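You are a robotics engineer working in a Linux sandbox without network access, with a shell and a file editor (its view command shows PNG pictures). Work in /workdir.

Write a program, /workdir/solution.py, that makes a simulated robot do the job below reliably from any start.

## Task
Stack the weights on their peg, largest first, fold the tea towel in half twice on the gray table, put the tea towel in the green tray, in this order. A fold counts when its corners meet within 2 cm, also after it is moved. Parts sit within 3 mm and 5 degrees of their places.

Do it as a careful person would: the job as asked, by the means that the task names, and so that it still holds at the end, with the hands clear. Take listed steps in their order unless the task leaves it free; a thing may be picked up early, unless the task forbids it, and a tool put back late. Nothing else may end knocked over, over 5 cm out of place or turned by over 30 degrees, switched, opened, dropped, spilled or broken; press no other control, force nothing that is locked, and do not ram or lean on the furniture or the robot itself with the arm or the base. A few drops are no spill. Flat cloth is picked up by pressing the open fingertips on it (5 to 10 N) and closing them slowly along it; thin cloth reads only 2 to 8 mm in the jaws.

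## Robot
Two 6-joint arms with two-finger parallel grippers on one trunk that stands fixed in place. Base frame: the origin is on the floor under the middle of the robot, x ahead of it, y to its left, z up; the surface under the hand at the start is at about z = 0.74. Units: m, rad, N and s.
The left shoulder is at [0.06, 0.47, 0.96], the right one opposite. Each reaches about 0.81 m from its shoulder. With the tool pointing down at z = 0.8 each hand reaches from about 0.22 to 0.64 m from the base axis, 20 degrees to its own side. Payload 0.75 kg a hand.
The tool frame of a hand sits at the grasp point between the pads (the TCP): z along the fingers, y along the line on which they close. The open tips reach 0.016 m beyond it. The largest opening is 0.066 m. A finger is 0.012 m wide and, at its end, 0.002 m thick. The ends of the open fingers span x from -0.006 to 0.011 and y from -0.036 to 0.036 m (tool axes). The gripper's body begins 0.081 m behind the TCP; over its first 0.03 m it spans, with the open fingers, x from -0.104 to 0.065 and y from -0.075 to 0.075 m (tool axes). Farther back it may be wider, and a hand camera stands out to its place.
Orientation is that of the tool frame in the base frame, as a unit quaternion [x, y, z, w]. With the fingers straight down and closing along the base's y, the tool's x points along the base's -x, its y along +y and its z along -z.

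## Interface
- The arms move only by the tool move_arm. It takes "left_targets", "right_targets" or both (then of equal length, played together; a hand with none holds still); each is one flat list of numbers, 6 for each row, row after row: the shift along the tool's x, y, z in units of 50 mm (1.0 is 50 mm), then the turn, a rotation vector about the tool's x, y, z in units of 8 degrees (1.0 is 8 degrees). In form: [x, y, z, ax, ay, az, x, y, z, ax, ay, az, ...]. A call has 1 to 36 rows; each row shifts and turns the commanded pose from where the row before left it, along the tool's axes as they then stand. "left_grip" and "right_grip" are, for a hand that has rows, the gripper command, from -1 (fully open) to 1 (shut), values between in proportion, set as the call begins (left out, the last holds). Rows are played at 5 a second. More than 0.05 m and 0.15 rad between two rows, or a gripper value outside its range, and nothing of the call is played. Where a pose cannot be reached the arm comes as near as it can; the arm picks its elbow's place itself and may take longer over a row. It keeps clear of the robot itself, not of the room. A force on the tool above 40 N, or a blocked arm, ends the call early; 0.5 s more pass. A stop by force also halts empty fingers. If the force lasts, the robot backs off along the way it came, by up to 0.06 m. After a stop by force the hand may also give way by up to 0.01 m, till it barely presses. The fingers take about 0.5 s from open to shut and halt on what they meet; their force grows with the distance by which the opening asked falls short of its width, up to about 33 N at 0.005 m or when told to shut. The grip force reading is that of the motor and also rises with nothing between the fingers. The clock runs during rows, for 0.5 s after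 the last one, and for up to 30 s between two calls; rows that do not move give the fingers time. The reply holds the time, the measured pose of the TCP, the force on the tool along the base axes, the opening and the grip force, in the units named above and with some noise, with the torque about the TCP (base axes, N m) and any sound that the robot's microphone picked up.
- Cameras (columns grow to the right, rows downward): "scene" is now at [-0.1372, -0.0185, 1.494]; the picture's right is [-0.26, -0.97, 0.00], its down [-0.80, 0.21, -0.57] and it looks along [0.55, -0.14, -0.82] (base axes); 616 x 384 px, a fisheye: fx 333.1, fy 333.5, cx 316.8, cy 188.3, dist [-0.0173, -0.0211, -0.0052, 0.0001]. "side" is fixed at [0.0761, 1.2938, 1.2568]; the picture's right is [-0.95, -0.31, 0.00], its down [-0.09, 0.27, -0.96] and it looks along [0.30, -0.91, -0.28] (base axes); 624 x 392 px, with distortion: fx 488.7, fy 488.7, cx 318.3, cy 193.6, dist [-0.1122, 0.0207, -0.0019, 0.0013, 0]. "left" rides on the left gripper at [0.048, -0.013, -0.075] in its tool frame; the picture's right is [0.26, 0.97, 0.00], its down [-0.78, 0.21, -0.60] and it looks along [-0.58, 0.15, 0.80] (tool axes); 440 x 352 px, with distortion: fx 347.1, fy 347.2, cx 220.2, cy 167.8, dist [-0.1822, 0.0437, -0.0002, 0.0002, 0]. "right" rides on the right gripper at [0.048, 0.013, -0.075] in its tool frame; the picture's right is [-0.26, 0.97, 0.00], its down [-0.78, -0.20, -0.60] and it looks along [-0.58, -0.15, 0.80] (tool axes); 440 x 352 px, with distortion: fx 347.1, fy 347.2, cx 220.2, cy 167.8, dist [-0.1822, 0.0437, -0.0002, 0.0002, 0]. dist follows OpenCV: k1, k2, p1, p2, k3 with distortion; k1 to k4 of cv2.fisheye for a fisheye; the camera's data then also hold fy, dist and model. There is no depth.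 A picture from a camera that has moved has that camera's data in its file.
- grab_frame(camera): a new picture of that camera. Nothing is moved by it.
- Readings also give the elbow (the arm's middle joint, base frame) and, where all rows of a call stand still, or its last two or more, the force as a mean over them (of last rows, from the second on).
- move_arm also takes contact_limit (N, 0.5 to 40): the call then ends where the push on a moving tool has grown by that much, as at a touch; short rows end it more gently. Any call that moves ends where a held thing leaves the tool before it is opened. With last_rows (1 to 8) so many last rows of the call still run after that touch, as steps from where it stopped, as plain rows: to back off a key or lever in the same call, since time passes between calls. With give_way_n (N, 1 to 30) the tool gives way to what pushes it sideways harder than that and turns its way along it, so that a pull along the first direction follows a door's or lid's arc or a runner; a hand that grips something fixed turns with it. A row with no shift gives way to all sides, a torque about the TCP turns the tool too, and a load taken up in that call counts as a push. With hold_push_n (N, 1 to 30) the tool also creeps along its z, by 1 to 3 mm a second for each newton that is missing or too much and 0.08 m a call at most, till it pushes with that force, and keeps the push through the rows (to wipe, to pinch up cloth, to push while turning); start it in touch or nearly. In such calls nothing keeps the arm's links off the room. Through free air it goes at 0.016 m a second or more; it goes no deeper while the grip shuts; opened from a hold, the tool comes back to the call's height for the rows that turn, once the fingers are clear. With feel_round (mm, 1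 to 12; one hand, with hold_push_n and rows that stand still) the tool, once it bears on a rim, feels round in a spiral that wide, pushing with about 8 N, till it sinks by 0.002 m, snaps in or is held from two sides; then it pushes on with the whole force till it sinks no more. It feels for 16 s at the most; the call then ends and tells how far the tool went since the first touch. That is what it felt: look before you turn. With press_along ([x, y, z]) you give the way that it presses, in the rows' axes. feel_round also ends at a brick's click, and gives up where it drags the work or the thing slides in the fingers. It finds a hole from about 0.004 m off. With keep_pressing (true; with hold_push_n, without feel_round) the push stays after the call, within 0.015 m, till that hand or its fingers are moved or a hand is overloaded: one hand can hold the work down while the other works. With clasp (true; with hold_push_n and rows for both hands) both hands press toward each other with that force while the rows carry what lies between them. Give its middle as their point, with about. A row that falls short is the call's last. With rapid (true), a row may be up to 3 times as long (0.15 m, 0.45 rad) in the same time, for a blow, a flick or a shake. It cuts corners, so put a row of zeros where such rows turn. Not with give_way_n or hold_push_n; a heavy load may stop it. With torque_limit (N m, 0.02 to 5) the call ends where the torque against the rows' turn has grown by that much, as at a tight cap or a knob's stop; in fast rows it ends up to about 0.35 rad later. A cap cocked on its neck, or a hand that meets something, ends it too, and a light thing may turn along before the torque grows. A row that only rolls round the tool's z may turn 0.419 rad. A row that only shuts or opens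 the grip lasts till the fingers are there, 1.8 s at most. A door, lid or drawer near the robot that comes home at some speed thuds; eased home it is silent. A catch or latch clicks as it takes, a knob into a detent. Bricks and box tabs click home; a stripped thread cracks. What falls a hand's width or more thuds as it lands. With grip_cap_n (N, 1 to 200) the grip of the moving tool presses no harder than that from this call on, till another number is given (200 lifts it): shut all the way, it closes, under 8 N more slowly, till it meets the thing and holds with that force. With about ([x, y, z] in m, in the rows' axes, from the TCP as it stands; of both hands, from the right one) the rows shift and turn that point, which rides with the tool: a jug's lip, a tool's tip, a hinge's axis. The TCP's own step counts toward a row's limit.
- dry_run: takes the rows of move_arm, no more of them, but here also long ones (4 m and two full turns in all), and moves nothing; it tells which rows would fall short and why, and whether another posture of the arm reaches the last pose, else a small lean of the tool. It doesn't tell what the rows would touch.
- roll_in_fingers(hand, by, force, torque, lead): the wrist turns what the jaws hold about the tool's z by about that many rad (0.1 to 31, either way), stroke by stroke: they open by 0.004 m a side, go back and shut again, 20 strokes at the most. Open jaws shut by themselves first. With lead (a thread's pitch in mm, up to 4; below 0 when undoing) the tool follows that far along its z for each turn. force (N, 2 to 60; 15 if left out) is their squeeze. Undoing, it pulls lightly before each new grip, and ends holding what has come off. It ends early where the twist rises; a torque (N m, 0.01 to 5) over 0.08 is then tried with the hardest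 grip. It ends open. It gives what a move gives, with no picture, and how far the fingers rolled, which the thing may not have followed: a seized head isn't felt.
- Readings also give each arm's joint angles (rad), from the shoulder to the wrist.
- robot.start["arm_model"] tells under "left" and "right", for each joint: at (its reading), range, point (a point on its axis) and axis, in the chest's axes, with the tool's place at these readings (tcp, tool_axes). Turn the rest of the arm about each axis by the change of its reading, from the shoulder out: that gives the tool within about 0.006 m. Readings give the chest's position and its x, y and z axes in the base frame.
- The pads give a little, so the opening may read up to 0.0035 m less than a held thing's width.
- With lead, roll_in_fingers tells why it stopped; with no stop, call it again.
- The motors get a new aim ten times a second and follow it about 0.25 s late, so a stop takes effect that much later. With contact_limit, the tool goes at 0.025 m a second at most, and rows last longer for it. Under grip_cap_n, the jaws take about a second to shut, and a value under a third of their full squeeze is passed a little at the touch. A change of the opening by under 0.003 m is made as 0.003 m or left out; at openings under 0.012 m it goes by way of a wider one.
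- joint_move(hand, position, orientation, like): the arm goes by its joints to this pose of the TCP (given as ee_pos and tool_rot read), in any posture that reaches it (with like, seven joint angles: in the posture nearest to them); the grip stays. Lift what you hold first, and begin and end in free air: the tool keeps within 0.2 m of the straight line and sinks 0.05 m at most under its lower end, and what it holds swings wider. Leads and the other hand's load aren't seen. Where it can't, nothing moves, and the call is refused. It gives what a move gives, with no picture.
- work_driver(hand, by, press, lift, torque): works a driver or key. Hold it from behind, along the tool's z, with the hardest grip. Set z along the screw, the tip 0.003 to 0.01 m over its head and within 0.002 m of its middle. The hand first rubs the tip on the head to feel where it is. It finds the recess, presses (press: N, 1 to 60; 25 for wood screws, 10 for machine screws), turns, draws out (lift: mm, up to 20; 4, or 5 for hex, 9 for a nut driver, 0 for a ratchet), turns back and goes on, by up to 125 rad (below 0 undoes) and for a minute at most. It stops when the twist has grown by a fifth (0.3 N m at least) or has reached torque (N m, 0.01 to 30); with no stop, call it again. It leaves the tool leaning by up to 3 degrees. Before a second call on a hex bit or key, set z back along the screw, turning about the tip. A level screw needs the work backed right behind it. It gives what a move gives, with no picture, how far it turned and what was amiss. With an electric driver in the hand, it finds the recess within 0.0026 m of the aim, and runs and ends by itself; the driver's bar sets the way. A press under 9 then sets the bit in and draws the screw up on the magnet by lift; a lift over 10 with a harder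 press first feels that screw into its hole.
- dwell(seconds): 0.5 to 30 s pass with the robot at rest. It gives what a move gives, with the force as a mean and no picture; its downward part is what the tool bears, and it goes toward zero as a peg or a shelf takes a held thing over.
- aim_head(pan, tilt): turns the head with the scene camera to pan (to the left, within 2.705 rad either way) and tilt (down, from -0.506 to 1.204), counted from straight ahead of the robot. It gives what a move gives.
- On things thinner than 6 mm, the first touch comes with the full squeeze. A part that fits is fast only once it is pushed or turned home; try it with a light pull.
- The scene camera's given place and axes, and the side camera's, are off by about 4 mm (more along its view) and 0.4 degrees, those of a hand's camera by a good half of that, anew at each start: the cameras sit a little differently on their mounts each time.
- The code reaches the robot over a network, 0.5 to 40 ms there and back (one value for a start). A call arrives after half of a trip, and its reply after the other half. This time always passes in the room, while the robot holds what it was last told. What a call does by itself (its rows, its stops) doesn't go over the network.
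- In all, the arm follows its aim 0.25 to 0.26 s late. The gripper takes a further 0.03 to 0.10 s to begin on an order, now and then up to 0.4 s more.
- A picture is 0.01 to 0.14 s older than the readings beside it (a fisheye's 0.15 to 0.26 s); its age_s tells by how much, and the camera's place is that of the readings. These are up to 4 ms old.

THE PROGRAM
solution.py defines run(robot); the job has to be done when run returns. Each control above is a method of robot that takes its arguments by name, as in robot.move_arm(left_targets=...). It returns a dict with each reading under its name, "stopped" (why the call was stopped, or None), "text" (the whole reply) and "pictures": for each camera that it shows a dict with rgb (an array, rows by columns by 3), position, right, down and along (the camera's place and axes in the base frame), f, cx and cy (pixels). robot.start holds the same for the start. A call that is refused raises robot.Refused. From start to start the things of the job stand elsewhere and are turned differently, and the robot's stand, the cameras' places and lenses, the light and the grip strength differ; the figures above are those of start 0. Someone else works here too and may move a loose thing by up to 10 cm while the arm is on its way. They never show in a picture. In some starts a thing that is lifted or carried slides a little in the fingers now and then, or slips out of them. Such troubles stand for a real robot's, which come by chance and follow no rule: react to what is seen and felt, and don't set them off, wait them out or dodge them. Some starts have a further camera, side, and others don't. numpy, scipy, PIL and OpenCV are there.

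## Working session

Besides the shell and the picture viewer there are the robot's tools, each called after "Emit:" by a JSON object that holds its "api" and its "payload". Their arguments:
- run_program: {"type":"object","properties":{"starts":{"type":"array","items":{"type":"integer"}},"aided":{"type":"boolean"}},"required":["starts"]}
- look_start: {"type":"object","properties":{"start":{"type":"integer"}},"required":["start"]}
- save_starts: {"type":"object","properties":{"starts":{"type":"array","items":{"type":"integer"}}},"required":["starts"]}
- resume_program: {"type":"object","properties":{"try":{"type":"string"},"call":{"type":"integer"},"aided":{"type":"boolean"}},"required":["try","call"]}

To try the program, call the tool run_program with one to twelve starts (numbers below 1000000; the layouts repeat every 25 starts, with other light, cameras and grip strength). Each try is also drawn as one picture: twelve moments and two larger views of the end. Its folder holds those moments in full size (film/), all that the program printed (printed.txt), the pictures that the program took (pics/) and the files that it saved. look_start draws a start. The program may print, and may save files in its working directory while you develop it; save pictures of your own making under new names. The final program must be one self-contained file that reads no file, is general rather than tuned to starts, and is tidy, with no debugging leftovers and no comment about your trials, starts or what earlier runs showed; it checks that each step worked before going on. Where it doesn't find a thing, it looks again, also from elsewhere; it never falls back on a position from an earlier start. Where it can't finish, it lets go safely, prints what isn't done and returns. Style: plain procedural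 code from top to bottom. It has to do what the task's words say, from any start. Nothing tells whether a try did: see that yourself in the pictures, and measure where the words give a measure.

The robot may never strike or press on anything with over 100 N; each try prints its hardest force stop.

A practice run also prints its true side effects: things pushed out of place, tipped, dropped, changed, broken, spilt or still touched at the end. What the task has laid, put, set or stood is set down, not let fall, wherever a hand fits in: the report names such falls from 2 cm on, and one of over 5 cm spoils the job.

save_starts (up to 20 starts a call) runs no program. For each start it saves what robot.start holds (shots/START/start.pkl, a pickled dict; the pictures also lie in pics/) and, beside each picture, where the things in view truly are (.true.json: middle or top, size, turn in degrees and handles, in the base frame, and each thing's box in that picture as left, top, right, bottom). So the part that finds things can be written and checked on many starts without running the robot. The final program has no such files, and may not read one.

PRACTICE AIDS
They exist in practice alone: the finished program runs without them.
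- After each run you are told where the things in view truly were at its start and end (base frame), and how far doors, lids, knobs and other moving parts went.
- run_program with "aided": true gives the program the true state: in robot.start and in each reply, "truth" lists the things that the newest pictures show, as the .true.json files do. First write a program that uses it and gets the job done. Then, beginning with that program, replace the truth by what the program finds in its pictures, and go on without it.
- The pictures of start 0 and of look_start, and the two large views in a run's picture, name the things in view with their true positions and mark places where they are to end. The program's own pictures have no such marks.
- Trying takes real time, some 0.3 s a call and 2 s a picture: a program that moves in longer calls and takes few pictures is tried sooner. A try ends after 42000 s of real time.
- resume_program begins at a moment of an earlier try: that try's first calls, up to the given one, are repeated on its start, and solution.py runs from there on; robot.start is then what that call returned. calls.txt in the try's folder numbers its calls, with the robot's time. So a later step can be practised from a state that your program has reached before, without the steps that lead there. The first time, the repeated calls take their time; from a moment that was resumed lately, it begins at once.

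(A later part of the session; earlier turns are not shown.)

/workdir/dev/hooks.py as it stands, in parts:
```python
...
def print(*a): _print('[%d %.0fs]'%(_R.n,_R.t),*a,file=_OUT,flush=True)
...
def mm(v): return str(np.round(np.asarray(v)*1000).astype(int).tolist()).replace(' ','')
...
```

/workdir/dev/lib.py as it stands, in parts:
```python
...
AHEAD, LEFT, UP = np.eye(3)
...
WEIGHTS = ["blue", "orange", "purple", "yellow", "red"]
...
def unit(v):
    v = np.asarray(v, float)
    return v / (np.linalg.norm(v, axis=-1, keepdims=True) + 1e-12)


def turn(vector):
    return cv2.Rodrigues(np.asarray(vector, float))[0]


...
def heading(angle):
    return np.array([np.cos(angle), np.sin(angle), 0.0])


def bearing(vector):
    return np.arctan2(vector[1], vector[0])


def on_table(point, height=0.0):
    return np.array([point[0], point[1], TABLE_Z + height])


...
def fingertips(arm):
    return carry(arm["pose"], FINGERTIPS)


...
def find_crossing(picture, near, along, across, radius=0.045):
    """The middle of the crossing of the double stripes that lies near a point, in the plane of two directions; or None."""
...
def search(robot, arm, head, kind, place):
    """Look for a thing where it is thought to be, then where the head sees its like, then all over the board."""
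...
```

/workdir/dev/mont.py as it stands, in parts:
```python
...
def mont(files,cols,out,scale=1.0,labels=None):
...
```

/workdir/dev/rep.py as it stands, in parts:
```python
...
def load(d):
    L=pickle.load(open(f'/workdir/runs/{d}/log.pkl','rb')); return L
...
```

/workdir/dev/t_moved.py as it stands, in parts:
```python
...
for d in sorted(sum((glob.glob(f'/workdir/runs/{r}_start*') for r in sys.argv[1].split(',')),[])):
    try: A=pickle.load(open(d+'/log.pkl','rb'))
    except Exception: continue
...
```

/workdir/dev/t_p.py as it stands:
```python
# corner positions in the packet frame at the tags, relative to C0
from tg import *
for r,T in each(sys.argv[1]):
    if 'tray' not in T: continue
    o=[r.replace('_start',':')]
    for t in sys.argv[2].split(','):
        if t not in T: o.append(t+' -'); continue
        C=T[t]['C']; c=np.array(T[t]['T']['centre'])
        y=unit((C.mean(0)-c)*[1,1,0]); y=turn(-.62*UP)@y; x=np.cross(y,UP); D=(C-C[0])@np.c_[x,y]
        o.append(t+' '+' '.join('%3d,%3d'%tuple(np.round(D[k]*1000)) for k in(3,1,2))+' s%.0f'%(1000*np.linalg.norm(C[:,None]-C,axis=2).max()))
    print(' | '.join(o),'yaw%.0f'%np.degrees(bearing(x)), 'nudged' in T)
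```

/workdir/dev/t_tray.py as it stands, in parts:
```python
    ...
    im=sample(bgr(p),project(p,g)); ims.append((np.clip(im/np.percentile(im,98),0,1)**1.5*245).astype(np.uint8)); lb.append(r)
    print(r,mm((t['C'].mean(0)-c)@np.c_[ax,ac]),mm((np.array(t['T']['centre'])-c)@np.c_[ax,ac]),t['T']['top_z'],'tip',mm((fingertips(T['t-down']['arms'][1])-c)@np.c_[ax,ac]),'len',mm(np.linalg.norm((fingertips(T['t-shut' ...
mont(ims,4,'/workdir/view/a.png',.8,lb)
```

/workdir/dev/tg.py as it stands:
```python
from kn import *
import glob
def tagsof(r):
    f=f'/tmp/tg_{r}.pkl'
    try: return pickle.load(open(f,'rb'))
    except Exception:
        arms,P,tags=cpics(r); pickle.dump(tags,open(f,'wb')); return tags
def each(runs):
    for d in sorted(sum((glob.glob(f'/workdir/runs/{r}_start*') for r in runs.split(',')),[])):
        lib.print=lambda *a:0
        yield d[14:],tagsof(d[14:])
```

```bash
cd /workdir/dev && python3 t_p.py 047 fold2,t-shut,tray; grep -h "shoved" ../runs/047_start*/out.txt | tr '\n' ' '; echo; grep -H "stopped\|Not done\|sound\|heard\|PEG\|Traceback" ../runs/047_start*/out.txt | cut -c9-200; for s in 156 174; do grep -h "##" ../runs/047_start$s/out.txt | awk '{printf "%s:%s ",$4,substr($5,1,2)}'; echo; done
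```

```text
047:126 | fold2  -1,-12  11, -8   4, -1 s14 | t-shut  -1,-12  10, -8   3, -2 s14 | tray   1,-12   8,-10  -3,-14 s16 yaw-4 False
047:144 | fold2   0,-13   5, -8   1, -2 s13 | t-shut  -1,-13   5, -8  -1, -4 s13 | tray  -1,-14   2,-10  -8,-13 s16 yaw2 False
047:149 | fold2   0,-12   8, -7   5,  1 s15 | t-shut   0,-12   9, -8   5,  1 s15 | tray  -1,-16   7, -6   4,  0 s18 yaw4 False
047:151 | fold2  -1,-14   6,-12   0, -5 s14 | t-shut  -1,-13   7,-10   1, -4 s13 | tray   0,-15   3,-15  -4, -8 s16 yaw-5 False
047:156 | fold2   1,-12   2,-10  -2,-10 s12 | t-shut   1,-13   2,-11  -3,-11 s13 | tray   2,-15  -4,-13 -13,-15 s21 yaw-9 False
047:158 | fold2  -1,-14  10, -9   1, -6 s14 | t-shut   0,-14   9,-11   1, -7 s15 | tray  -3,-17   5,-11  -5,-12 s17 yaw19 False
047:159 | fold2  -2,-12   1,-10  -4, -5 s12 | t-shut  -1,-12   1,-10  -5, -6 s12 | tray  -2,-13  -1,-10 -10,-11 s16 yaw21 False
047:161 | fold2   0,-13   6, -8  -1, -7 s13 | t-shut   1,-12   6, -7  -1, -6 s12 | tray  -1,-14   4, -8  -5,-10 s14 yaw10 True
047:165 | fold2   1,-13   3, -6  -2, -3 s13 | t-shut   3,-13   3, -6  -3, -3 s13 | tray   2,-13   0, -8 -10,-11 s16 yaw-8 True
047:169 | fold2   0,-13   6,-14   0, -3 s15 | t-shut  -1,-14   4,-15   0, -4 s16 | tray   0,-13   1,-15  -8,-13 s16 yaw3 False
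047:173 | fold2  -2,-13   8,-16   3, -4 s18 | t-shut  -2,-14   8,-16   3, -4 s18 | tray  -3,-17   5,-17   2, -6 s18 yaw21 False
047:174 | fold2  -1,-13   8,-13   4, -2 s16 | t-shut   0,-13   8,-13   5, -2 s16 | tray  -1,-15   5,-13  -3,-11 s15 yaw4 False
[364 472s] shoved -2 [316 396s] shoved -1 [369 470s] shoved 0 [341 436s] shoved 11 [367 467s] shoved -1 [457 602s] shoved -1 [334 433s] shoved 0 [320 394s] shoved 0 [353 444s] shoved -1 [351 450s] shoved 0 [322 403s] shoved -1 [336 424s] shoved 0 [380 511s] shoved 0 
047_start156/out.txt:[114 154s]    [call 114 stopped: stopped in row 7 (left hand): the held thing left the tool; the commanded pose is now the measured one]
047_start156/out.txt:[114 154s]    [call 114 heard: thud]
047_start174/out.txt:[276 386s]    [call 276 stopped: stopped in row 10 (left hand): the held thing left the tool; the commanded pose is now the measured one]
seen:st peg:st grip:st set:st seen:st peg:st seen:bl ready:bl at:bl held:bl over:bl in:bl seat:bl seen:bl peg:st seen:or ready:or at:or held:or seen:bl peg:st seen:or ready:or at:or held:or over:or in:or seat:or seen:or peg:st seen:pu ready:pu at:pu held:pu over:pu over:pu over:pu over:pu seen:or peg:st seen:pu ready:pu at:pu held:pu over:pu over:pu over:pu in:pu seat:pu seen:pu peg:st seen:ye ready:ye at:ye held:ye over:ye in:ye seat:ye seen:ye peg:st seen:re ready:re at:re held:re over:re in:re seat:re seen:re peg:st 
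seen:st peg:st grip:st set:st seen:st peg:st seen:bl ready:bl at:bl held:bl over:bl in:bl seat:bl seen:bl peg:st seen:or ready:or at:or held:or over:or in:or seat:or seen:or peg:st seen:pu ready:pu at:pu held:pu over:pu in:pu seat:pu seen:pu peg:st seen:ye ready:ye at:ye held:ye seen:pu peg:st seen:ye seen:pu peg:st seen:ye ready:ye at:ye held:ye over:ye in:ye seat:ye seen:ye peg:st seen:re ready:re at:re held:re seen:re seen:re peg:st 
```

```bash
cd /workdir && grep -h "##\|grasp" runs/047_start156/out.txt | sed -n 14,56p | cut -c1-190; echo; grep -h "##\|grasp\|stopped" runs/047_start174/out.txt | tail -26 | cut -c1-190
```

```text
[89 119s] ## seat blue w54.5 F [1,0,-1] est [1.5,-0.5,24.0] err [4.1,-0.3,0.5] tilt 0/3 true [0,0,21] 0
[97 128s] ## seen blue w65.5 F [-4,1,0] err [3.1,0.2,-1.7] tilt 1/0
[101 134s] ## peg stand w65.5 F [-1,0,1] err [3.0,-0.2,-2.1] tilt 0/0
[105 139s] ## seen orange w65.5 F [-4,0,0] err [3.9,0.3,-1.5] tilt 2/0
[105 139s] grasp orange 17 0.02 0.15
[107 144s] ## ready orange w65.5 F [1,0,2] err [3.1,0.2,-2.6] tilt 1/0
[110 148s] ## at orange w65.5 F [0,1,-1] inhand [3.0,0.0,11.3] [-7.8  0.1] err [3.6,0.4,-3.3] tilt 1/0
[113 151s] ## held orange w49.6 F [1,-2,-5] inhand [3.4,0.5,11.8] [-7.1  0.1] err [4.1,0.3,-3.7] tilt 1/1
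[132 180s] ## seen blue w65.8 F [-5,2,0] err [3.1,0.2,-1.5] tilt 1/0
[136 187s] ## peg stand w65.8 F [-6,1,0] err [2.9,-0.2,-1.7] tilt 0/0
[140 192s] ## seen orange w65.8 F [-4,2,0] err [4.0,-0.7,-2.1] tilt 2/0
[140 192s] grasp orange 20 0.1 0.15
[142 197s] ## ready orange w65.8 F [2,-1,2] err [2.7,-1.0,-2.9] tilt 1/0
[146 202s] ## at orange w65.8 F [-3,1,1] inhand [3.0,0.0,11.3] [-7.9  0.7] err [2.5,-1.2,-2.5] tilt 1/0
[149 205s] ## held orange w49.6 F [4,-2,-5] inhand [2.6,0.4,12.4] [-6.5  0.5] err [3.1,-0.0,-3.7] tilt 1/0
[157 214s] ## over orange w49.6 F [5,-2,-2] inhand [2.5,0.4,12.7] [-6.4  0.4] est [-0.2,-0.1,102.3] err [3.3,0.7,-4.4] tilt 1/1 true [-1,-1,105] 0
[159 216s] ## in orange w49.6 F [0,1,0] est [-0.5,0.0,83.0] err [3.1,0.8,-4.7] tilt 1/1 true [-1,-1,86] 0
[161 220s] ## seat orange w49.6 F [-1,0,0] est [0.6,0.2,32.9] err [2.6,1.0,-4.7] tilt 1/1 true [1,-1,36] 0
[169 228s] ## seen orange w65.5 F [-5,1,-1] err [3.5,1.0,-3.3] tilt 1/0
[173 234s] ## peg stand w65.5 F [0,1,0] err [3.8,-0.1,-2.3] tilt 1/0
[177 240s] ## seen purple w65.5 F [-2,1,0] err [5.7,-0.9,-0.1] tilt 21/21
[177 240s] grasp purple 71 0.54 0.15
[179 247s] ## ready purple w65.5 F [1,-1,2] err [4.8,-0.3,-1.0] tilt 20/21
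[183 252s] ## at purple w59.4 F [-2,1,2] inhand [3.0,-0.0,11.3] [-25.5   3.5] err [4.3,-1.5,-1.5] tilt 18/21
[186 255s] ## held purple w42.3 F [4,0,-4] inhand [1.4,1.7,13.2] [-26.8   2.1] err [3.5,-1.7,-3.6] tilt 21/22
[197 270s] ## over purple w42.3 F [-3,2,0] inhand [0.5,1.0,15.8] [-24.   -0.3] est [-0.4,-1.0,102.0] err [7.4,0.9,-5.4] tilt 2/3 true [-5,-2,105] 0
[206 279s] ## over purple w42.3 F [-5,1,-1] inhand [0.7,0.8,15.5] [-23.6  -0.4] est [-0.2,0.0,102.7] err [6.5,0.9,-5.7] tilt 1/3 true [-5,-1,106] 0
[213 285s] ## over purple w42.3 F [-2,0,-3] inhand [0.7,0.8,15.4] [-23.3  -0.4] est [-0.1,-0.2,102.9] err [6.6,0.7,-5.4] tilt 1/3 true [-5,-1,106] 0
[222 294s] ## over purple w41.8 F [1,0,-4] inhand [0.7,0.8,15.3] [-23.   -0.4] est [0.3,1.3,102.7] err [8.0,0.2,-4.6] tilt 1/3 true [-6,2,105] 0
[237 325s] ## seen orange w66.1 F [-5,1,0] err [3.1,0.3,-3.2] tilt 1/0
[241 331s] ## peg stand w66.1 F [-2,0,1] err [3.7,0.5,-2.0] tilt 1/0
[245 337s] ## seen purple w66.1 F [-2,0,0] err [6.1,-0.8,-0.6] tilt 23/22
[245 337s] grasp purple 104 0.7 0.15
[247 346s] ## ready purple w66.1 F [0,-1,2] err [3.6,-2.5,-1.9] tilt 22/22
[252 354s] ## at purple w60.0 F [-2,1,1] inhand [3.0,0.0,11.3] [-21.5   1.2] err [3.6,-3.0,-2.2] tilt 14/22
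[255 358s] ## held purple w41.5 F [2,-2,-5] inhand [1.4,0.4,13.1] [-14.7  -3.1] err [3.3,-0.7,-3.6] tilt 8/9
[264 371s] ## over purple w41.5 F [6,-1,-3] inhand [1.3,0.7,13.5] [-13.8  -2.4] est [0.8,-1.2,103.7] err [4.6,0.2,-4.3] tilt 2/1 true [-1,-1,106] 0
[272 379s] ## over purple w41.5 F [2,-2,-4] inhand [1.2,0.7,13.6] [-13.5  -2.2] est [0.1,0.3,102.7] err [4.8,-0.3,-5.3] tilt 1/2 true [-3,1,106] 0
[280 387s] ## over purple w41.5 F [-2,0,0] inhand [1.2,0.7,13.6] [-13.4  -2.2] est [-0.1,-0.2,103.5] err [4.6,0.2,-4.5] tilt 0/3 true [-3,0,106] 0
[282 389s] ## in purple w41.5 F [2,0,1] est [1.5,-0.2,86.5] err [4.5,0.3,-5.4] tilt 1/2 true [-1,0,90] 0
[284 392s] ## seat purple w41.5 F [2,0,0] est [0.7,-0.2,51.1] err [4.3,0.3,-4.8] tilt 1/2 true [-1,0,54] 0
[292 401s] ## seen purple w66.1 F [-5,1,0] err [2.9,0.7,-3.0] tilt 1/0
[296 407s] ## peg stand w66.1 F [0,0,2] err [2.7,0.2,-1.6] tilt 1/0

[193 255s] ## held yellow w34.7 F [1,-1,-4] inhand [-0.1,1.6,12.8] [-24.6   3.1] err [1.7,-4.4,-2.2] tilt 27/28
[200 270s] ## seen purple w65.5 F [-6,1,-1] err [3.2,-0.5,-1.0] tilt 2/0
[204 276s] ## peg stand w65.5 F [-2,0,1] err [4.3,-1.0,1.0] tilt 1/0
[208 282s] ## seen yellow w65.5 F [-4,3,0] err [3.2,-2.0,0.4] tilt 28/27
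[208 282s] grasp yellow 72 0.52 0.15
[219 309s] ## seen purple w65.5 F [-6,1,-1] err [2.9,-0.5,-0.6] tilt 1/0
[223 315s] ## peg stand w65.5 F [5,-2,-1] err [4.3,-0.9,1.5] tilt 1/0
[227 321s] ## seen yellow w65.5 F [-2,2,0] err [3.6,-2.3,0.0] tilt 4/0
[227 321s] grasp yellow 21 0.06 0.15
[229 326s] ## ready yellow w65.5 F [1,0,2] err [2.8,-2.5,-0.2] tilt 2/0
[235 333s] ## at yellow w52.6 F [0,1,2] inhand [3.0,0.0,11.3] [-6.5  0.2] err [3.7,-3.3,-0.3] tilt 2/0
[238 336s] ## held yellow w35.3 F [2,-2,-4] inhand [3.5,0.8,13.2] [-7.   3.8] err [3.7,-2.6,-1.7] tilt 4/0
[247 347s] ## over yellow w35.3 F [4,-1,-3] inhand [3.5,0.7,13.7] [-6.2 -0.1] est [0.7,0.6,103.6] err [3.8,-0.2,-1.9] tilt 5/4 true [0,0,107] 0
[249 350s] ## in yellow w35.3 F [1,1,0] est [0.8,-1.2,83.9] err [4.3,-1.0,-1.7] tilt 5/4 true [0,-1,87] 0
[251 352s] ## seat yellow w35.3 F [1,0,1] est [1.0,-1.0,61.3] err [3.9,-0.9,-2.2] tilt 2/1 true [1,-1,65] 0
[259 360s] ## seen yellow w66.1 F [-6,0,0] err [3.7,-0.8,-0.5] tilt 2/0
[263 366s] ## peg stand w66.1 F [0,0,1] err [3.9,-1.2,1.5] tilt 1/0
[267 371s] ## seen red w66.1 F [-6,3,-2] err [3.0,-2.0,-0.8] tilt 4/0
[267 371s] grasp red 18 0.03 0.15
[269 376s] ## ready red w66.1 F [2,0,1] err [2.6,-1.5,-0.3] tilt 3/0
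[272 380s] ## at red w45.9 F [-8,2,3] inhand [3.0,-0.0,11.3] [-5.8 -0.1] err [2.3,-1.1,-0.5] tilt 3/0
[275 382s] ## held red w28.8 F [0,0,-2] inhand [2.0,0.7,12.3] [-5.9 -2.5] err [3.8,-1.3,-2.3] tilt 4/1
[276 386s]    [call 276 stopped: stopped in row 10 (left hand): the held thing left the tool; the commanded pose is now the measured one]
[282 393s] ## seen red w66.1 F [-5,0,0] err [4.1,-0.8,-1.3] tilt 2/0
[286 399s] ## seen red w66.1 F [-5,0,-1] err [4.1,-0.7,-1.0] tilt 2/0
[290 405s] ## peg stand w66.1 F [1,-1,1] err [4.3,-0.3,1.0] tilt 1/0
```

```bash
cd /workdir/dev && cat > t_ov.py <<'E'
from kn import *
import re,glob
rows=[]
for d in sorted(sum((glob.glob(f'/workdir/runs/{r}_start*') for r in sys.argv[1].split(',')),[])):
    W=[x for n,k,x in pickle.load(open(d+'/log.pkl','rb')) if n=='note' and k=='w']
    ls=[l for l in open(d+'/out.txt') if '##' in l]
    for i,(l,w) in enumerate(zip(ls,W)):
        m=re.search(r'## over (\w+).*inhand \[(.*?)\] \[\s*(\S+)\s+(\S+)\s*\] est \[(.*?)\].*true \[(.*?)\]',l)
        if not m: continue
        est=w['pose'][:3,3]-w['stand'][:3,3]; est=w['stand'][:3,:3]@(np.array(eval(m[5]))*[1,1,0]); tr=np.array(eval(m[6]))
        x=heading(bearing(w['hand'][:3,0])); y=np.cross(UP,x); e=tr-est
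        ok='## in' in ls[i+1]; first='## over' not in ls[i-1]
        rows.append((float(m[3]),e@x,e@y,tr@x,tr@y,ok,first,WEIGHTS.index(m[1])))
        if not ok: print(d[14:],m[1],m[3],'true in hand axes',np.round([tr@x,tr@y],1),'true-est',np.round([e@x,e@y],1))
R=np.array(rows); F=R[R[:,6]>0]; print(len(F),'first tries, ok',F[:,5].mean())
for a,b in((-50,-25),(-25,-18),(-18,-11),(-11,-4),(-4,20)):
    S=F[(F[:,0]>a)&(F[:,0]<=b)]
    if len(S): print(a,b,len(S),'mean',S[:,1:5].mean(0).round(1),'sd',S[:,1:5].std(0).round(1),'ok',S[:,5].mean().round(2))
for k in range(5):
    S=F[F[:,7]==k]; print(WEIGHTS[k],len(S),'mean',S[:,1:5].mean(0).round(1),'sd',S[:,1:5].std(0).round(1),'ok',S[:,5].mean().round(2))
E
python3 t_ov.py 037,045,047
```

```text
037_start54 red -10.5 true in hand axes [ 3.5 -0.6] true-est [ 2.  -0.1]
037_start56 orange -9. true in hand axes [1.4 2.4] true-est [1.  1.4]
047_start156 purple -24. true in hand axes [5. 2.] true-est [4.6 1. ]
047_start156 purple -23.6 true in hand axes [5. 1.] true-est [4.8 1. ]
047_start156 purple -23.3 true in hand axes [5. 1.] true-est [4.9 0.8]
047_start156 purple -23. true in hand axes [ 6. -2.] true-est [ 6.3 -0.7]
047_start156 purple -13.8 true in hand axes [0.7 1.2] true-est [1.8 0.3]
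047_start156 purple -13.5 true in hand axes [ 3.2 -0.2] true-est [3.2 0.1]
173 first tries, ok 0.976878612716763
-50 -25 3 mean [3.  1.4 3.2 1.6] sd [0.5 0.8 0.5 0.5] ok 1.0
-25 -18 5 mean [3.  1.1 2.8 1.2] sd [1.  0.3 1.2 0.7] ok 0.8
-18 -11 36 mean [1.3 0.2 1.1 0.3] sd [1.  0.6 1.2 0.9] ok 0.97
-11 -4 124 mean [0.5 0.3 0.5 0.2] sd [0.8 0.6 1.  0.7] ok 0.98
-4 20 5 mean [ 0.3 -0.1  0.2 -0.5] sd [0.4 0.5 0.5 0.6] ok 1.0
blue 35 mean [ 0.1  0.3 -0.1  0.4] sd [0.7 0.5 0.9 0.5] ok 1.0
orange 35 mean [0.3 0.2 0.4 0.2] sd [0.7 0.6 0.8 0.7] ok 0.97
purple 36 mean [1.1 0.3 1.  0.3] sd [1.2 0.6 1.3 0.9] ok 0.94
yellow 35 mean [1.  0.3 0.8 0.2] sd [0.7 0.7 1.1 1. ] ok 1.0
red 32 mean [1.4 0.4 1.5 0.3] sd [0.8 0.7 0.9 0.8] ok 0.97
```

```bash
cd /workdir/dev && cat > t_opt.py <<'E'
from tg import *
R=[];N=[]
for r,T in each(sys.argv[1]):
    if 'tray' not in T: continue
    row=[]
    for t in('fold2','tray'):
        C=T[t]['C']; c=np.array(T[t]['T']['centre'])
        y=unit((C.mean(0)-c)*[1,1,0]); y=turn(-.62*UP)@y; x=np.cross(y,UP); row.append((C-C[0])@np.c_[x,y,UP]*1000)
    R.append(row); N.append(r)
R=np.array(R); rng=np.random.default_rng(0); F=R.reshape(len(R),-1)
for run in sys.argv[1].split(','):
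    S=R[[n.startswith(run) for n in N]]; print(run,'fold2',S[:,0,1:,:2].mean(0).round(1).tolist(),S[:,0,1:,:2].std(0).round(1).tolist(),'tray',S[:,1,1:,:2].mean(0).round(1).tolist(),S[:,1,1:,:2].std(0).round(1).tolist())
A=np.c_[R[:,0,1,:2],R[:,0,2,:2],np.ones(len(R))]
for k in(1,2):
    for j in(0,1):
        co=np.linalg.lstsq(A,R[:,1,k,j],rcond=None)[0]; print('tray C%d'%k,'xy'[j],co.round(2),'res',(R[:,1,k,j]-A@co).std().round(1))
G=F[rng.integers(len(F),size=20000)]; G=F.mean(0)+.85*(G-F.mean(0))+.62*rng.multivariate_normal(0*F[0],np.cov(F.T),20000); G=G.reshape(-1,2,4,3)
for dim in(3,2):
  print('dims',dim)
  for dx in range(-1,6):
    o=[]
    for dy in range(-2,5):
        H=G.copy(); H[:,:,1:3,0]+=dx; H[:,:,1:3,1]+=dy; H=H[...,:dim]; s=np.linalg.norm(H[:,:,:,None]-H[:,:,None],axis=-1).max((2,3))
        o.append('%4.1f/%4.1f/%4.1f'%(100*(s[:,0]>20).mean(),100*(s[:,1]>20).mean(),100*(s.max(1)>20).mean()))
    print('dx',dx,' '.join(o))
E
python3 t_opt.py 037,045,047
```

```text
037 fold2 [[3.8, -8.4], [-1.4, -1.1], [-0.1, -13.0]] [[2.2, 2.2], [2.4, 2.1], [1.2, 1.0]] tray [[0.0, -10.0], [-9.1, -9.6], [-0.1, -15.2]] [[2.4, 2.2], [1.5, 4.6], [1.1, 1.5]]
045 fold2 [[6.9, -8.9], [1.8, -1.0], [-0.5, -12.9]] [[3.6, 2.5], [4.2, 2.8], [1.6, 0.8]] tray [[3.4, -9.7], [-5.2, -8.4], [-0.3, -14.7]] [[3.6, 2.1], [3.5, 3.9], [1.6, 1.7]]
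047 fold2 [[6.2, -10.1], [0.9, -3.9], [-0.5, -12.9]] [[2.8, 2.8], [2.6, 2.9], [1.0, 0.7]] tray [[2.9, -11.4], [-5.1, -10.4], [-0.5, -14.5]] [[3.2, 3.1], [4.6, 3.8], [1.6, 1.5]]
tray C1 x [ 1.14  0.06 -0.14  0.05 -3.6 ] res 1.2
tray C1 y [ 0.06  0.82 -0.01  0.17 -2.9 ] res 1.2
tray C2 x [ 0.28 -0.21  0.62  0.2  -9.69] res 2.3
tray C2 y [-0.26 -0.08  0.21  0.82 -7.12] res 3.4
dims 3
dx -1  2.0/16.6/17.9  1.2/12.7/13.7  0.9/10.4/11.1  1.5/ 9.2/10.4  3.0/ 8.7/11.0  5.7/ 9.1/13.2 10.8/10.2/17.6
dx 0  2.8/14.0/15.9  1.9/10.4/11.8  1.6/ 8.3/ 9.7  1.9/ 7.4/ 9.0  3.4/ 7.3/ 9.9  6.3/ 7.8/12.5 11.5/ 8.8/17.1
dx 1  3.7/11.9/14.4  2.7/ 8.8/10.9  2.4/ 7.0/ 9.0  2.9/ 6.2/ 8.6  4.3/ 6.3/ 9.7  7.3/ 6.9/12.5 12.7/ 8.1/17.6
dx 2  4.9/10.7/13.8  3.9/ 7.6/10.6  3.4/ 6.1/ 9.0  4.0/ 5.5/ 8.8  5.7/ 5.7/10.3  8.9/ 6.6/13.4 14.4/ 7.8/18.8
dx 3  6.7/10.1/14.2  5.3/ 7.1/10.9  5.0/ 5.6/ 9.6  5.7/ 5.1/ 9.8  7.6/ 5.5/11.6 11.1/ 6.4/15.0 16.8/ 7.9/20.8
dx 4  9.2/10.2/15.7  7.5/ 7.1/12.3  7.0/ 5.5/11.0  8.0/ 5.2/11.6 10.1/ 5.5/13.7 14.1/ 6.6/17.8 20.1/ 8.3/23.9
dx 5 13.0/11.1/18.7 10.8/ 7.7/15.0 10.0/ 6.1/13.5 10.8/ 5.7/14.1 13.5/ 6.0/16.9 17.7/ 7.3/21.1 24.4/ 9.0/27.8
dims 2
dx -1  1.5/11.6/12.7  0.7/ 8.8/ 9.4  0.5/ 7.0/ 7.4  0.7/ 6.1/ 6.7  1.5/ 6.1/ 7.3  3.1/ 6.5/ 8.7  6.1/ 7.4/11.7
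dx 0  2.1/ 9.5/11.1  1.3/ 7.0/ 8.0  0.8/ 5.6/ 6.2  1.0/ 5.0/ 5.9  1.8/ 5.0/ 6.5  3.5/ 5.6/ 8.3  6.6/ 6.6/11.5
dx 1  3.0/ 8.1/10.2  1.9/ 5.8/ 7.4  1.5/ 4.6/ 5.9  1.5/ 4.2/ 5.5  2.5/ 4.3/ 6.3  4.3/ 5.0/ 8.3  7.5/ 6.2/11.8
dx 2  3.9/ 7.1/ 9.8  2.9/ 4.9/ 7.2  2.3/ 3.9/ 6.0  2.4/ 3.7/ 5.8  3.4/ 4.0/ 6.7  5.3/ 4.8/ 8.9  8.9/ 6.1/12.8
dx 3  5.3/ 6.7/10.2  4.1/ 4.5/ 7.6  3.5/ 3.6/ 6.6  3.7/ 3.4/ 6.5  4.7/ 3.8/ 7.7  7.0/ 4.8/10.3 10.8/ 6.0/14.4
dx 4  7.4/ 6.8/11.5  5.8/ 4.6/ 8.8  5.1/ 3.6/ 7.7  5.3/ 3.4/ 7.8  6.7/ 4.0/ 9.5  9.2/ 5.1/12.3 13.4/ 6.5/16.8
dx 5 10.4/ 7.8/14.1  8.3/ 5.2/11.0  7.4/ 3.9/ 9.6  7.9/ 3.9/10.2  9.3/ 4.4/12.0 12.2/ 5.6/15.3 16.8/ 7.1/20.1
```

```bash
cd /workdir/dev && cat >> t_opt.py <<'E'
m=G[:,0,1:3,:2].mean(1); print('common sd',m.std(0).round(1),m.mean(0).round(1))
for keep in(1,.5,.25):
  for dx,dy in((1.5,1),(3,1),(3,0)):
    H=G.copy(); H[:,:,1:3,:2]+=((keep-1)*(m-m.mean(0))+[dx,dy])[:,None,None]; D=np.linalg.norm(H[:,:,:,None]-H[:,:,None],axis=-1); s=D.max((2,3))
    print(keep,dx,dy,'%4.1f/%4.1f/%4.1f'%(100*(s[:,0]>20).mean(),100*(s[:,1]>20).mean(),100*(s.max(1)>20).mean()),{f'{i}{j}':round(100*(D[:,1,i,j]>20).mean(),1) for i in range(4) for j in range(i)})
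E
python3 t_opt.py 037,045,047 | tail -10 | sed 's/np.float64//g'; cat > t_dn.py <<'E'
from tg import *
ims=[];lab=[]
for r,T in list(each(sys.argv[1]))[:int(sys.argv[3])]:
    for t in sys.argv[2].split(','):
        ims.append(bgr(T[t]['left'])); lab.append(r[9:]+t)
mont(ims,4,'/workdir/view/a.png',.8,lab)
E
python3 t_dn.py 047 half,down 6
```

```text
common sd [3.5 2.5] [ 3.2 -5.6]
1 1.5 1  3.4/ 5.8/ 8.6 {'10': (0.1), '20': (2.6), '21': (0.0), '30': (0.0), '31': (0.1), '32': (3.1)}
1 3 1  5.7/ 5.1/ 9.8 {'10': (0.2), '20': (1.7), '21': (0.0), '30': (0.0), '31': (0.2), '32': (3.2)}
1 3 0  5.0/ 5.6/ 9.6 {'10': (0.6), '20': (2.6), '21': (0.0), '30': (0.0), '31': (0.1), '32': (2.3)}
0.5 1.5 1  0.1/ 2.8/ 2.9 {'10': (0.0), '20': (0.9), '21': (0.0), '30': (0.0), '31': (0.0), '32': (1.9)}
0.5 3 1  0.2/ 2.5/ 2.7 {'10': (0.0), '20': (0.4), '21': (0.0), '30': (0.0), '31': (0.0), '32': (2.0)}
0.5 3 0  0.1/ 2.2/ 2.3 {'10': (0.0), '20': (1.0), '21': (0.0), '30': (0.0), '31': (0.0), '32': (1.2)}
0.25 1.5 1  0.0/ 2.1/ 2.2 {'10': (0.0), '20': (0.6), '21': (0.0), '30': (0.0), '31': (0.0), '32': (1.5)}
0.25 3 1  0.0/ 2.0/ 2.0 {'10': (0.0), '20': (0.3), '21': (0.0), '30': (0.0), '31': (0.0), '32': (1.6)}
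0.25 3 0  0.0/ 1.8/ 1.8 {'10': (0.0), '20': (0.8), '21': (0.0), '30': (0.0), '31': (0.0), '32': (1.0)}
```

View /workdir/view/a.png

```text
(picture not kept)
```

```bash
cd /workdir/dev && cat > t_reg.py <<'E'
from tg import *
import re,itertools
rows=[];N=[]
for r,T in each(sys.argv[1]):
    if 'tray' not in T or 'half' not in T: continue
    txt=open(f'/workdir/runs/{r}/out.txt').read(); m=re.search(r'\] out (\S+) held (\S+)',txt)
    out=unit(np.array(eval(m[1]),float)); ac=np.cross(UP,out); B=np.c_[ac,-out,UP]*1000; h0=eval(m[2]); h0=np.zeros(3) if h0 is False else np.array(h0)/1000
    C=T['fold2']['C']; D=(C-C[0])@B; H,Dn=T['half'],T['down']
    g=on_table(H['C'][0]+.04*ac+.0433*out,.003)
    ls=find_crossing(H['scene'],g,out,ac,.02); ll=find_crossing(H['left'],g,out,ac,.02); ld=find_crossing(Dn['left'],g,out,ac,.02)
    th,td=fingertips(H['arms'][1]),fingertips(Dn['arms'][1])
    hh=find_crossing(H['left'],th-.0275*ac-.017*UP,UP,ac,.02)
    up=find_crossing(T['fold2']['scene'],on_table(g,.007),out,ac,.03)
    if any(v is None for v in(ls,ll,hh,up)): print(r,'missing',[v is None for v in(ls,ll,hh,up)]); continue
    f=dict(tgt=(D[1]+D[2])/2,c1=D[1],tip=(td-ls)@B,cam=(ll-ls)@B,h0=h0@B,hh=(hh-th)@B,err=(ls-g)@B,slide=(C[0]-H['C'][0])@B,up=(up-ls)@B,pos=ls*1000,out=out*100,w=np.ones(3)*H['arms'][1]['width']*1000)
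    rows.append(f);N.append(r)
    print(r.replace('_start',':'),' '.join(k+mm(f[k][:3 if k in('tip','h0','hh') else 2]/1000) for k in f if k not in('w','c1')))
pickle.dump((N,rows),open('/tmp/reg.pkl','wb'))
E
python3 t_reg.py 037,045,047
```

```text
037:52 tgt[3,-5] tip[29,-2,9] cam[1,0] h0[-1,0,-2] hh[-27,0,-18] err[-7,-2] slide[-2,0] up[0,2] pos[345,-90] out[9,-100]
037:54 tgt[1,-4] tip[29,-1,8] cam[-1,-1] h0[-4,0,-5] hh[-31,0,-20] err[-1,-4] slide[-1,-1] up[2,4] pos[349,-64] out[7,-100]
037:56 tgt[-1,-2] tip[24,0,9] cam[0,-2] h0[4,0,0] hh[-24,0,-16] err[2,-7] slide[0,-2] up[-1,6] pos[331,-64] out[9,-100]
037:68 tgt[2,-3] tip[25,-7,8] cam[2,-2] h0[3,0,5] hh[-23,0,-12] err[-6,-6] slide[2,-3] up[1,2] pos[291,-25] out[8,-100]
037:69 tgt[-1,-8] tip[27,0,11] cam[0,-1] h0[1,0,-2] hh[-26,0,-19] err[0,-8] slide[0,0] up[-1,3] pos[304,-30] out[8,-100]
037:71 tgt[2,-5] tip[28,2,12] cam[-2,-1] h0[2,0,-4] hh[-25,0,-20] err[-4,-9] slide[0,1] up[0,6] pos[292,-13] out[4,-100]
037:72 tgt[4,-6] tip[30,-4,11] cam[-1,-1] h0[-2,0,2] hh[-29,0,-15] err[-7,-7] slide[-1,-1] up[1,2] pos[337,-55] out[9,-100]
037:84 tgt[-4,-4] tip[29,2,11] cam[1,1] h0[0,0,-3] hh[-29,0,-21] err[-4,-10] slide[1,1] up[-3,6] pos[296,-56] out[10,-99]
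037:90 tgt[1,-8] tip[30,-7,9] cam[0,0] h0[-3,0,3] hh[-29,0,-13] err[-3,-5] slide[0,1] up[1,-1] pos[283,-14] out[0,-100]
045:100 tgt[6,-1] tip[30,-2,9] cam[-1,-3] h0[3,0,2] hh[-23,0,-14] err[-2,-6] slide[0,-1] up[5,8] pos[292,-19] out[3,-100]
045:102 tgt[-4,-7] tip[28,1,10] cam[1,2] h0[2,0,1] hh[-30,0,-15] err[-8,-4] slide[0,4] up[-4,6] pos[344,-96] out[10,-100]
045:105 tgt[3,-6] tip[30,1,11] cam[-2,-2] h0[1,0,-2] hh[-26,0,-19] err[4,-7] slide[1,3] up[5,8] pos[353,-79] out[9,-100]
045:108 tgt[9,-10] tip[29,-4,10] cam[0,-1] h0[0,0,1] hh[-24,0,-11] err[-3,-3] slide[0,4] up[8,2] pos[295,-47] out[7,-100]
045:109 tgt[1,-5] tip[29,-2,10] cam[0,-2] h0[2,0,1] hh[-26,0,-16] err[-4,-11] slide[-1,-1] up[0,3] pos[295,-60] out[10,-100]
045:110 tgt[-3,-5] tip[30,0,9] cam[0,2] h0[-1,0,-3] hh[-34,0,-19] err[-9,-5] slide[-1,0] up[-3,4] pos[342,-90] out[6,-100]
045:113 tgt[6,-4] tip[30,-1,8] cam[0,-3] h0[-2,0,-3] hh[-28,0,-19] err[-3,-5] slide[-1,0] up[6,5] pos[353,-97] out[11,-99]
045:114 tgt[6,-5] tip[30,-3,9] cam[-1,-1] h0[1,0,1] hh[-26,0,-15] err[-3,-9] slide[-1,-2] up[3,2] pos[313,-48] out[10,-99]
045:115 tgt[2,-8] tip[32,-9,11] cam[0,0] h0[-1,0,6] hh[-28,0,-11] err[-5,-6] slide[0,4] up[2,3] pos[288,-27] out[4,-100]
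045:117 tgt[5,-4] tip[27,-6,6] cam[-2,-1] h0[1,0,3] hh[-26,0,-13] err[-3,-5] slide[-1,-3] up[2,2] pos[296,-56] out[8,-100]
045:121 tgt[6,-5] tip[29,5,12] cam[-2,1] h0[4,0,-3] hh[-24,0,-21] err[-3,-10] slide[-1,1] up[4,0] pos[293,-21] out[4,-100]
045:123 tgt[8,-5] tip[29,-2,11] cam[-3,-2] h0[5,0,3] hh[-23,0,-14] err[-4,-6] slide[0,0] up[5,3] pos[294,-52] out[10,-99]
047:126 tgt[7,-5] tip[28,-3,10] cam[0,-2] h0[2,0,3] hh[-24,0,-13] err[0,-5] slide[0,1] up[5,3] pos[294,-29] out[5,-100]
047:144 tgt[3,-5] tip[30,2,11] cam[1,-1] h0[3,0,-3] hh[-25,0,-20] err[0,-9] slide[0,-2] up[2,0] pos[297,-20] out[6,-100]
047:149 tgt[6,-4] tip[29,-3,9] cam[-2,-4] h0[0,0,1] hh[-27,0,-15] err[-4,-4] slide[0,0] up[6,3] pos[342,-89] out[11,-99]
047:151 tgt[2,-9] tip[28,-4,11] cam[1,-2] h0[3,0,4] hh[-24,0,-14] err[-3,-7] slide[0,0] up[2,1] pos[292,-21] out[2,-100]
047:156 tgt[-1,-10] tip[26,-1,6] cam[1,1] h0[0,0,0] hh[-28,0,-17] err[0,-7] slide[1,3] up[-2,-4] pos[328,-56] out[10,-99]
047:158 tgt[5,-8] tip[27,8,11] cam[0,-1] h0[-1,0,-9] hh[-26,0,-25] err[-3,-3] slide[1,2] up[2,0] pos[291,-33] out[4,-100]
047:159 tgt[-2,-7] tip[28,0,10] cam[0,1] h0[1,0,-1] hh[-29,0,-19] err[-5,-13] slide[-1,0] up[-3,1] pos[302,-56] out[9,-100]
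047:161 tgt[1,-8] tip[31,-6,14] cam[-2,-2] h0[-2,0,5] hh[-29,0,-12] err[-5,-8] slide[2,5] up[2,5] pos[288,-19] out[1,-100]
047:165 tgt[0,-5] tip[30,-4,12] cam[1,-2] h0[0,0,3] hh[-26,0,-13] err[-4,-6] slide[1,4] up[0,7] pos[289,-18] out[1,-100]
047:169 tgt[2,-9] tip[30,2,11] cam[1,-3] h0[3,0,-3] hh[-10,0,-18] err[0,-7] slide[1,4] up[3,4] pos[305,-24] out[7,-100]
047:173 tgt[5,-10] tip[32,1,12] cam[-2,-2] h0[1,0,-2] hh[-27,0,-19] err[-5,-7] slide[1,6] up[5,6] pos[298,-47] out[9,-100]
047:174 tgt[5,-8] tip[31,1,11] cam[0,1] h0[0,0,-5] hh[-26,0,-21] err[-2,-7] slide[0,2] up[6,5] pos[347,-86] out[7,-100]
```

```bash
cd /workdir/dev && sed -i 's/slide=(C\[0\]-H\[.C.\]\[0\])@B,/slide=(C[0]-H["C"][0])@B,ld=((ld if ld is not None else ll+np.nan)-ll)@B,sl3=(C[3]-H["C"][3])@B,sld=(Dn["C"][0]-H["C"][0])@B,/; s/UP,ac,.02)$/UP,ac,.012)/' t_reg.py && python3 t_reg.py 037,045,047 | sed 's/tip.*slide/slide/; s/up.*//' | paste - - && cat > t_reg2.py <<'E'
import pickle,numpy as np,itertools
N,R=pickle.load(open('/tmp/reg.pkl','rb'))
F={k+'xyz'[j]:np.nan_to_num(np.array([r[k][j] for r in R])) for k in R[0] for j in range(3) if k not in('w',) and not(j==2 and k not in('tip','h0','hh'))}; F['w']=np.array([r['w'][0] for r in R])
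F['phys']=F['tipx']+F['hhx']-F['camx']; F['phys2']=F['tipx']+F['hhx']; F['physy']=F['tipy']+F['hhz']-F['camy']
X=[k for k in F if not k.startswith(('tgt','c1','err','sl','up')) and F[k].std()>0.01]
for t in('tgtx','tgty'):
    y=F[t]; print(t,'sd',y.std().round(2))
    for n in(1,2,3,4):
        res=[]
        for ks in itertools.combinations(X,n):
            A=np.c_[np.array([F[k] for k in ks]).T,np.ones(len(y))]; P=np.linalg.pinv(A,1e-8); co=P@y; e=(y-A@co)/(1-np.diag(A@P)); res.append((np.sqrt((e**2).mean()).round(2),ks,co.round(2).tolist()))
        for x in sorted(res)[:3]: print('  ',*x)
E
python3 t_reg2.py
```

```text
037:52 tgt[3,-5] slide[-2,0] ld[1,5] sl3[-2,0] sld[-1,1] 	037:54 tgt[1,-4] slide[-1,-1] ld[3,-3] sl3[-1,-1] sld[0,-1] 
037:56 tgt[-1,-2] slide[0,-2] ld[1,-5] sl3[0,-2] sld[1,-3] 	037:68 tgt[2,-3] slide[2,-3] ld[8,24] sl3[2,-4] sld[6,-5] 
037:69 tgt[-1,-8] slide[0,0] ld[2,0] sl3[0,0] sld[0,0] 	037:71 tgt[2,-5] slide[0,1] ld[4,7] sl3[0,1] sld[1,1] 
037:72 tgt[4,-6] slide[-1,-1] ld[1,-2] sl3[-1,-1] sld[0,-1] 	037:84 tgt[-4,-4] slide[1,1] ld[0,1] sl3[0,1] sld[1,1] 
037:90 tgt[1,-8] slide[0,1] ld[0,-1] sl3[1,1] sld[0,1] 	045:100 tgt[6,-1] slide[0,-1] ld[6,4] sl3[0,-1] sld[1,-2] 
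045:102 tgt[-4,-7] slide[0,4] ld[1,15] sl3[-1,4] sld[0,4] 	045:105 tgt[3,-6] slide[1,3] ld[4,9] sl3[0,3] sld[1,2] 
045:108 tgt[9,-10] slide[0,4] ld[3,3] sl3[0,3] sld[0,4] 	045:109 tgt[1,-5] slide[-1,-1] ld[1,11] sl3[-1,-2] sld[0,-1] 
045:110 tgt[-3,-5] slide[-1,0] ld[2,10] sl3[-1,0] sld[2,0] 	045:113 tgt[6,-4] slide[-1,0] ld[2,13] sl3[0,0] sld[-1,-1] 
045:114 tgt[6,-5] slide[-1,-2] ld[3,-3] sl3[0,-1] sld[0,-2] 	045:115 tgt[2,-8] slide[0,4] ld[1,4] sl3[0,3] sld[0,4] 
045:117 tgt[5,-4] slide[-1,-3] ld[1,10] sl3[-1,-3] sld[1,-4] 	045:121 tgt[6,-5] slide[-1,1] ld[5,8] sl3[0,0] sld[0,2] 
045:123 tgt[8,-5] slide[0,0] ld[5,3] sl3[0,0] sld[0,0] 	047:126 tgt[7,-5] slide[0,1] ld[4,0] sl3[0,0] sld[0,0] 
047:144 tgt[3,-5] slide[0,-2] ld[3,7] sl3[0,-1] sld[0,1] 	047:149 tgt[6,-4] slide[0,0] ld[2,13] sl3[0,0] sld[0,0] 
047:151 tgt[2,-9] slide[0,0] ld[3,0] sl3[0,0] sld[0,0] 	047:156 tgt[-1,-10] slide[1,3] ld[6,24] sl3[1,3] sld[3,2] 
047:158 tgt[5,-8] slide[1,2] ld[3,-15] sl3[0,2] sld[1,3] 	047:159 tgt[-2,-7] slide[-1,0] ld[2,18] sl3[-1,1] sld[0,1] 
047:161 tgt[1,-8] slide[2,5] ld[3,5] sl3[0,5] sld[2,5] 	047:165 tgt[0,-5] slide[1,4] ld[2,1] sl3[0,4] sld[1,5] 
047:169 tgt[2,-9] slide[1,4] ld[3,9] sl3[1,4] sld[1,4] 	047:173 tgt[5,-10] slide[1,6] ld[4,7] sl3[1,6] sld[1,7] 
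047:174 tgt[5,-8] slide[0,2] ld[4,6] sl3[0,3] sld[0,2] 	
tgtx sd 3.28
   2.61 ('phys',) [0.66, 0.98]
   3.03 ('camx',) [-1.28, 2.16]
   3.03 ('camy',) [-1.12, 1.47]
   2.42 ('tipz', 'phys') [-0.76, 0.84, 8.18]
   2.57 ('h0y', 'phys') [5.06, 0.74, 1.09]
   2.57 ('ldx', 'phys') [0.32, 0.61, 0.2]
   2.33 ('tipz', 'h0y', 'phys') [-0.79, 5.4, 0.93, 8.52]
   2.36 ('tipz', 'h0x', 'phys') [-0.79, -0.3, 0.93, 8.5]
   2.38 ('tipz', 'ldy', 'phys') [-0.9, -0.08, 0.85, 10.05]
   2.34 ('tipx', 'tipz', 'h0y', 'phys') [-0.47, -0.62, 8.54, 1.05, 20.26]
   2.34 ('tipz', 'h0y', 'ldy', 'phys') [-0.89, 4.66, -0.07, 0.92, 9.94]
   2.34 ('tipz', 'ldx', 'ldy', 'phys') [-0.86, 0.4, -0.12, 0.76, 8.88]
tgty sd 2.31
   2.37 ('camy',) [-0.41, -6.37]
   2.4 ('posx',) [0.01, -10.59]
   2.4 ('tipx',) [-0.33, 3.62]
   2.32 ('camy', 'phys2') [-0.7, -0.27, -6.09]
   2.36 ('camy', 'posx') [-0.45, 0.02, -12.21]
   2.36 ('camy', 'posy') [-0.47, -0.02, -7.25]
   2.23 ('camy', 'h0x', 'phys2') [-0.74, 0.37, -0.4, -6.15]
   2.31 ('camy', 'h0x', 'hhx') [-0.76, 0.57, -0.47, -19.87]
   2.31 ('camy', 'h0x', 'physy') [-0.96, 0.44, -0.49, -15.53]
   2.17 ('camy', 'h0x', 'phys2', 'physy') [-1.11, 0.54, -0.32, -0.36, -12.81]
   2.24 ('camy', 'h0x', 'hhx', 'physy') [-1.1, 0.67, -0.34, -0.37, -22.88]
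   2.24 ('camy', 'h0x', 'phys', 'physy') [-1.15, 0.53, -0.25, -0.41, -13.83]
```

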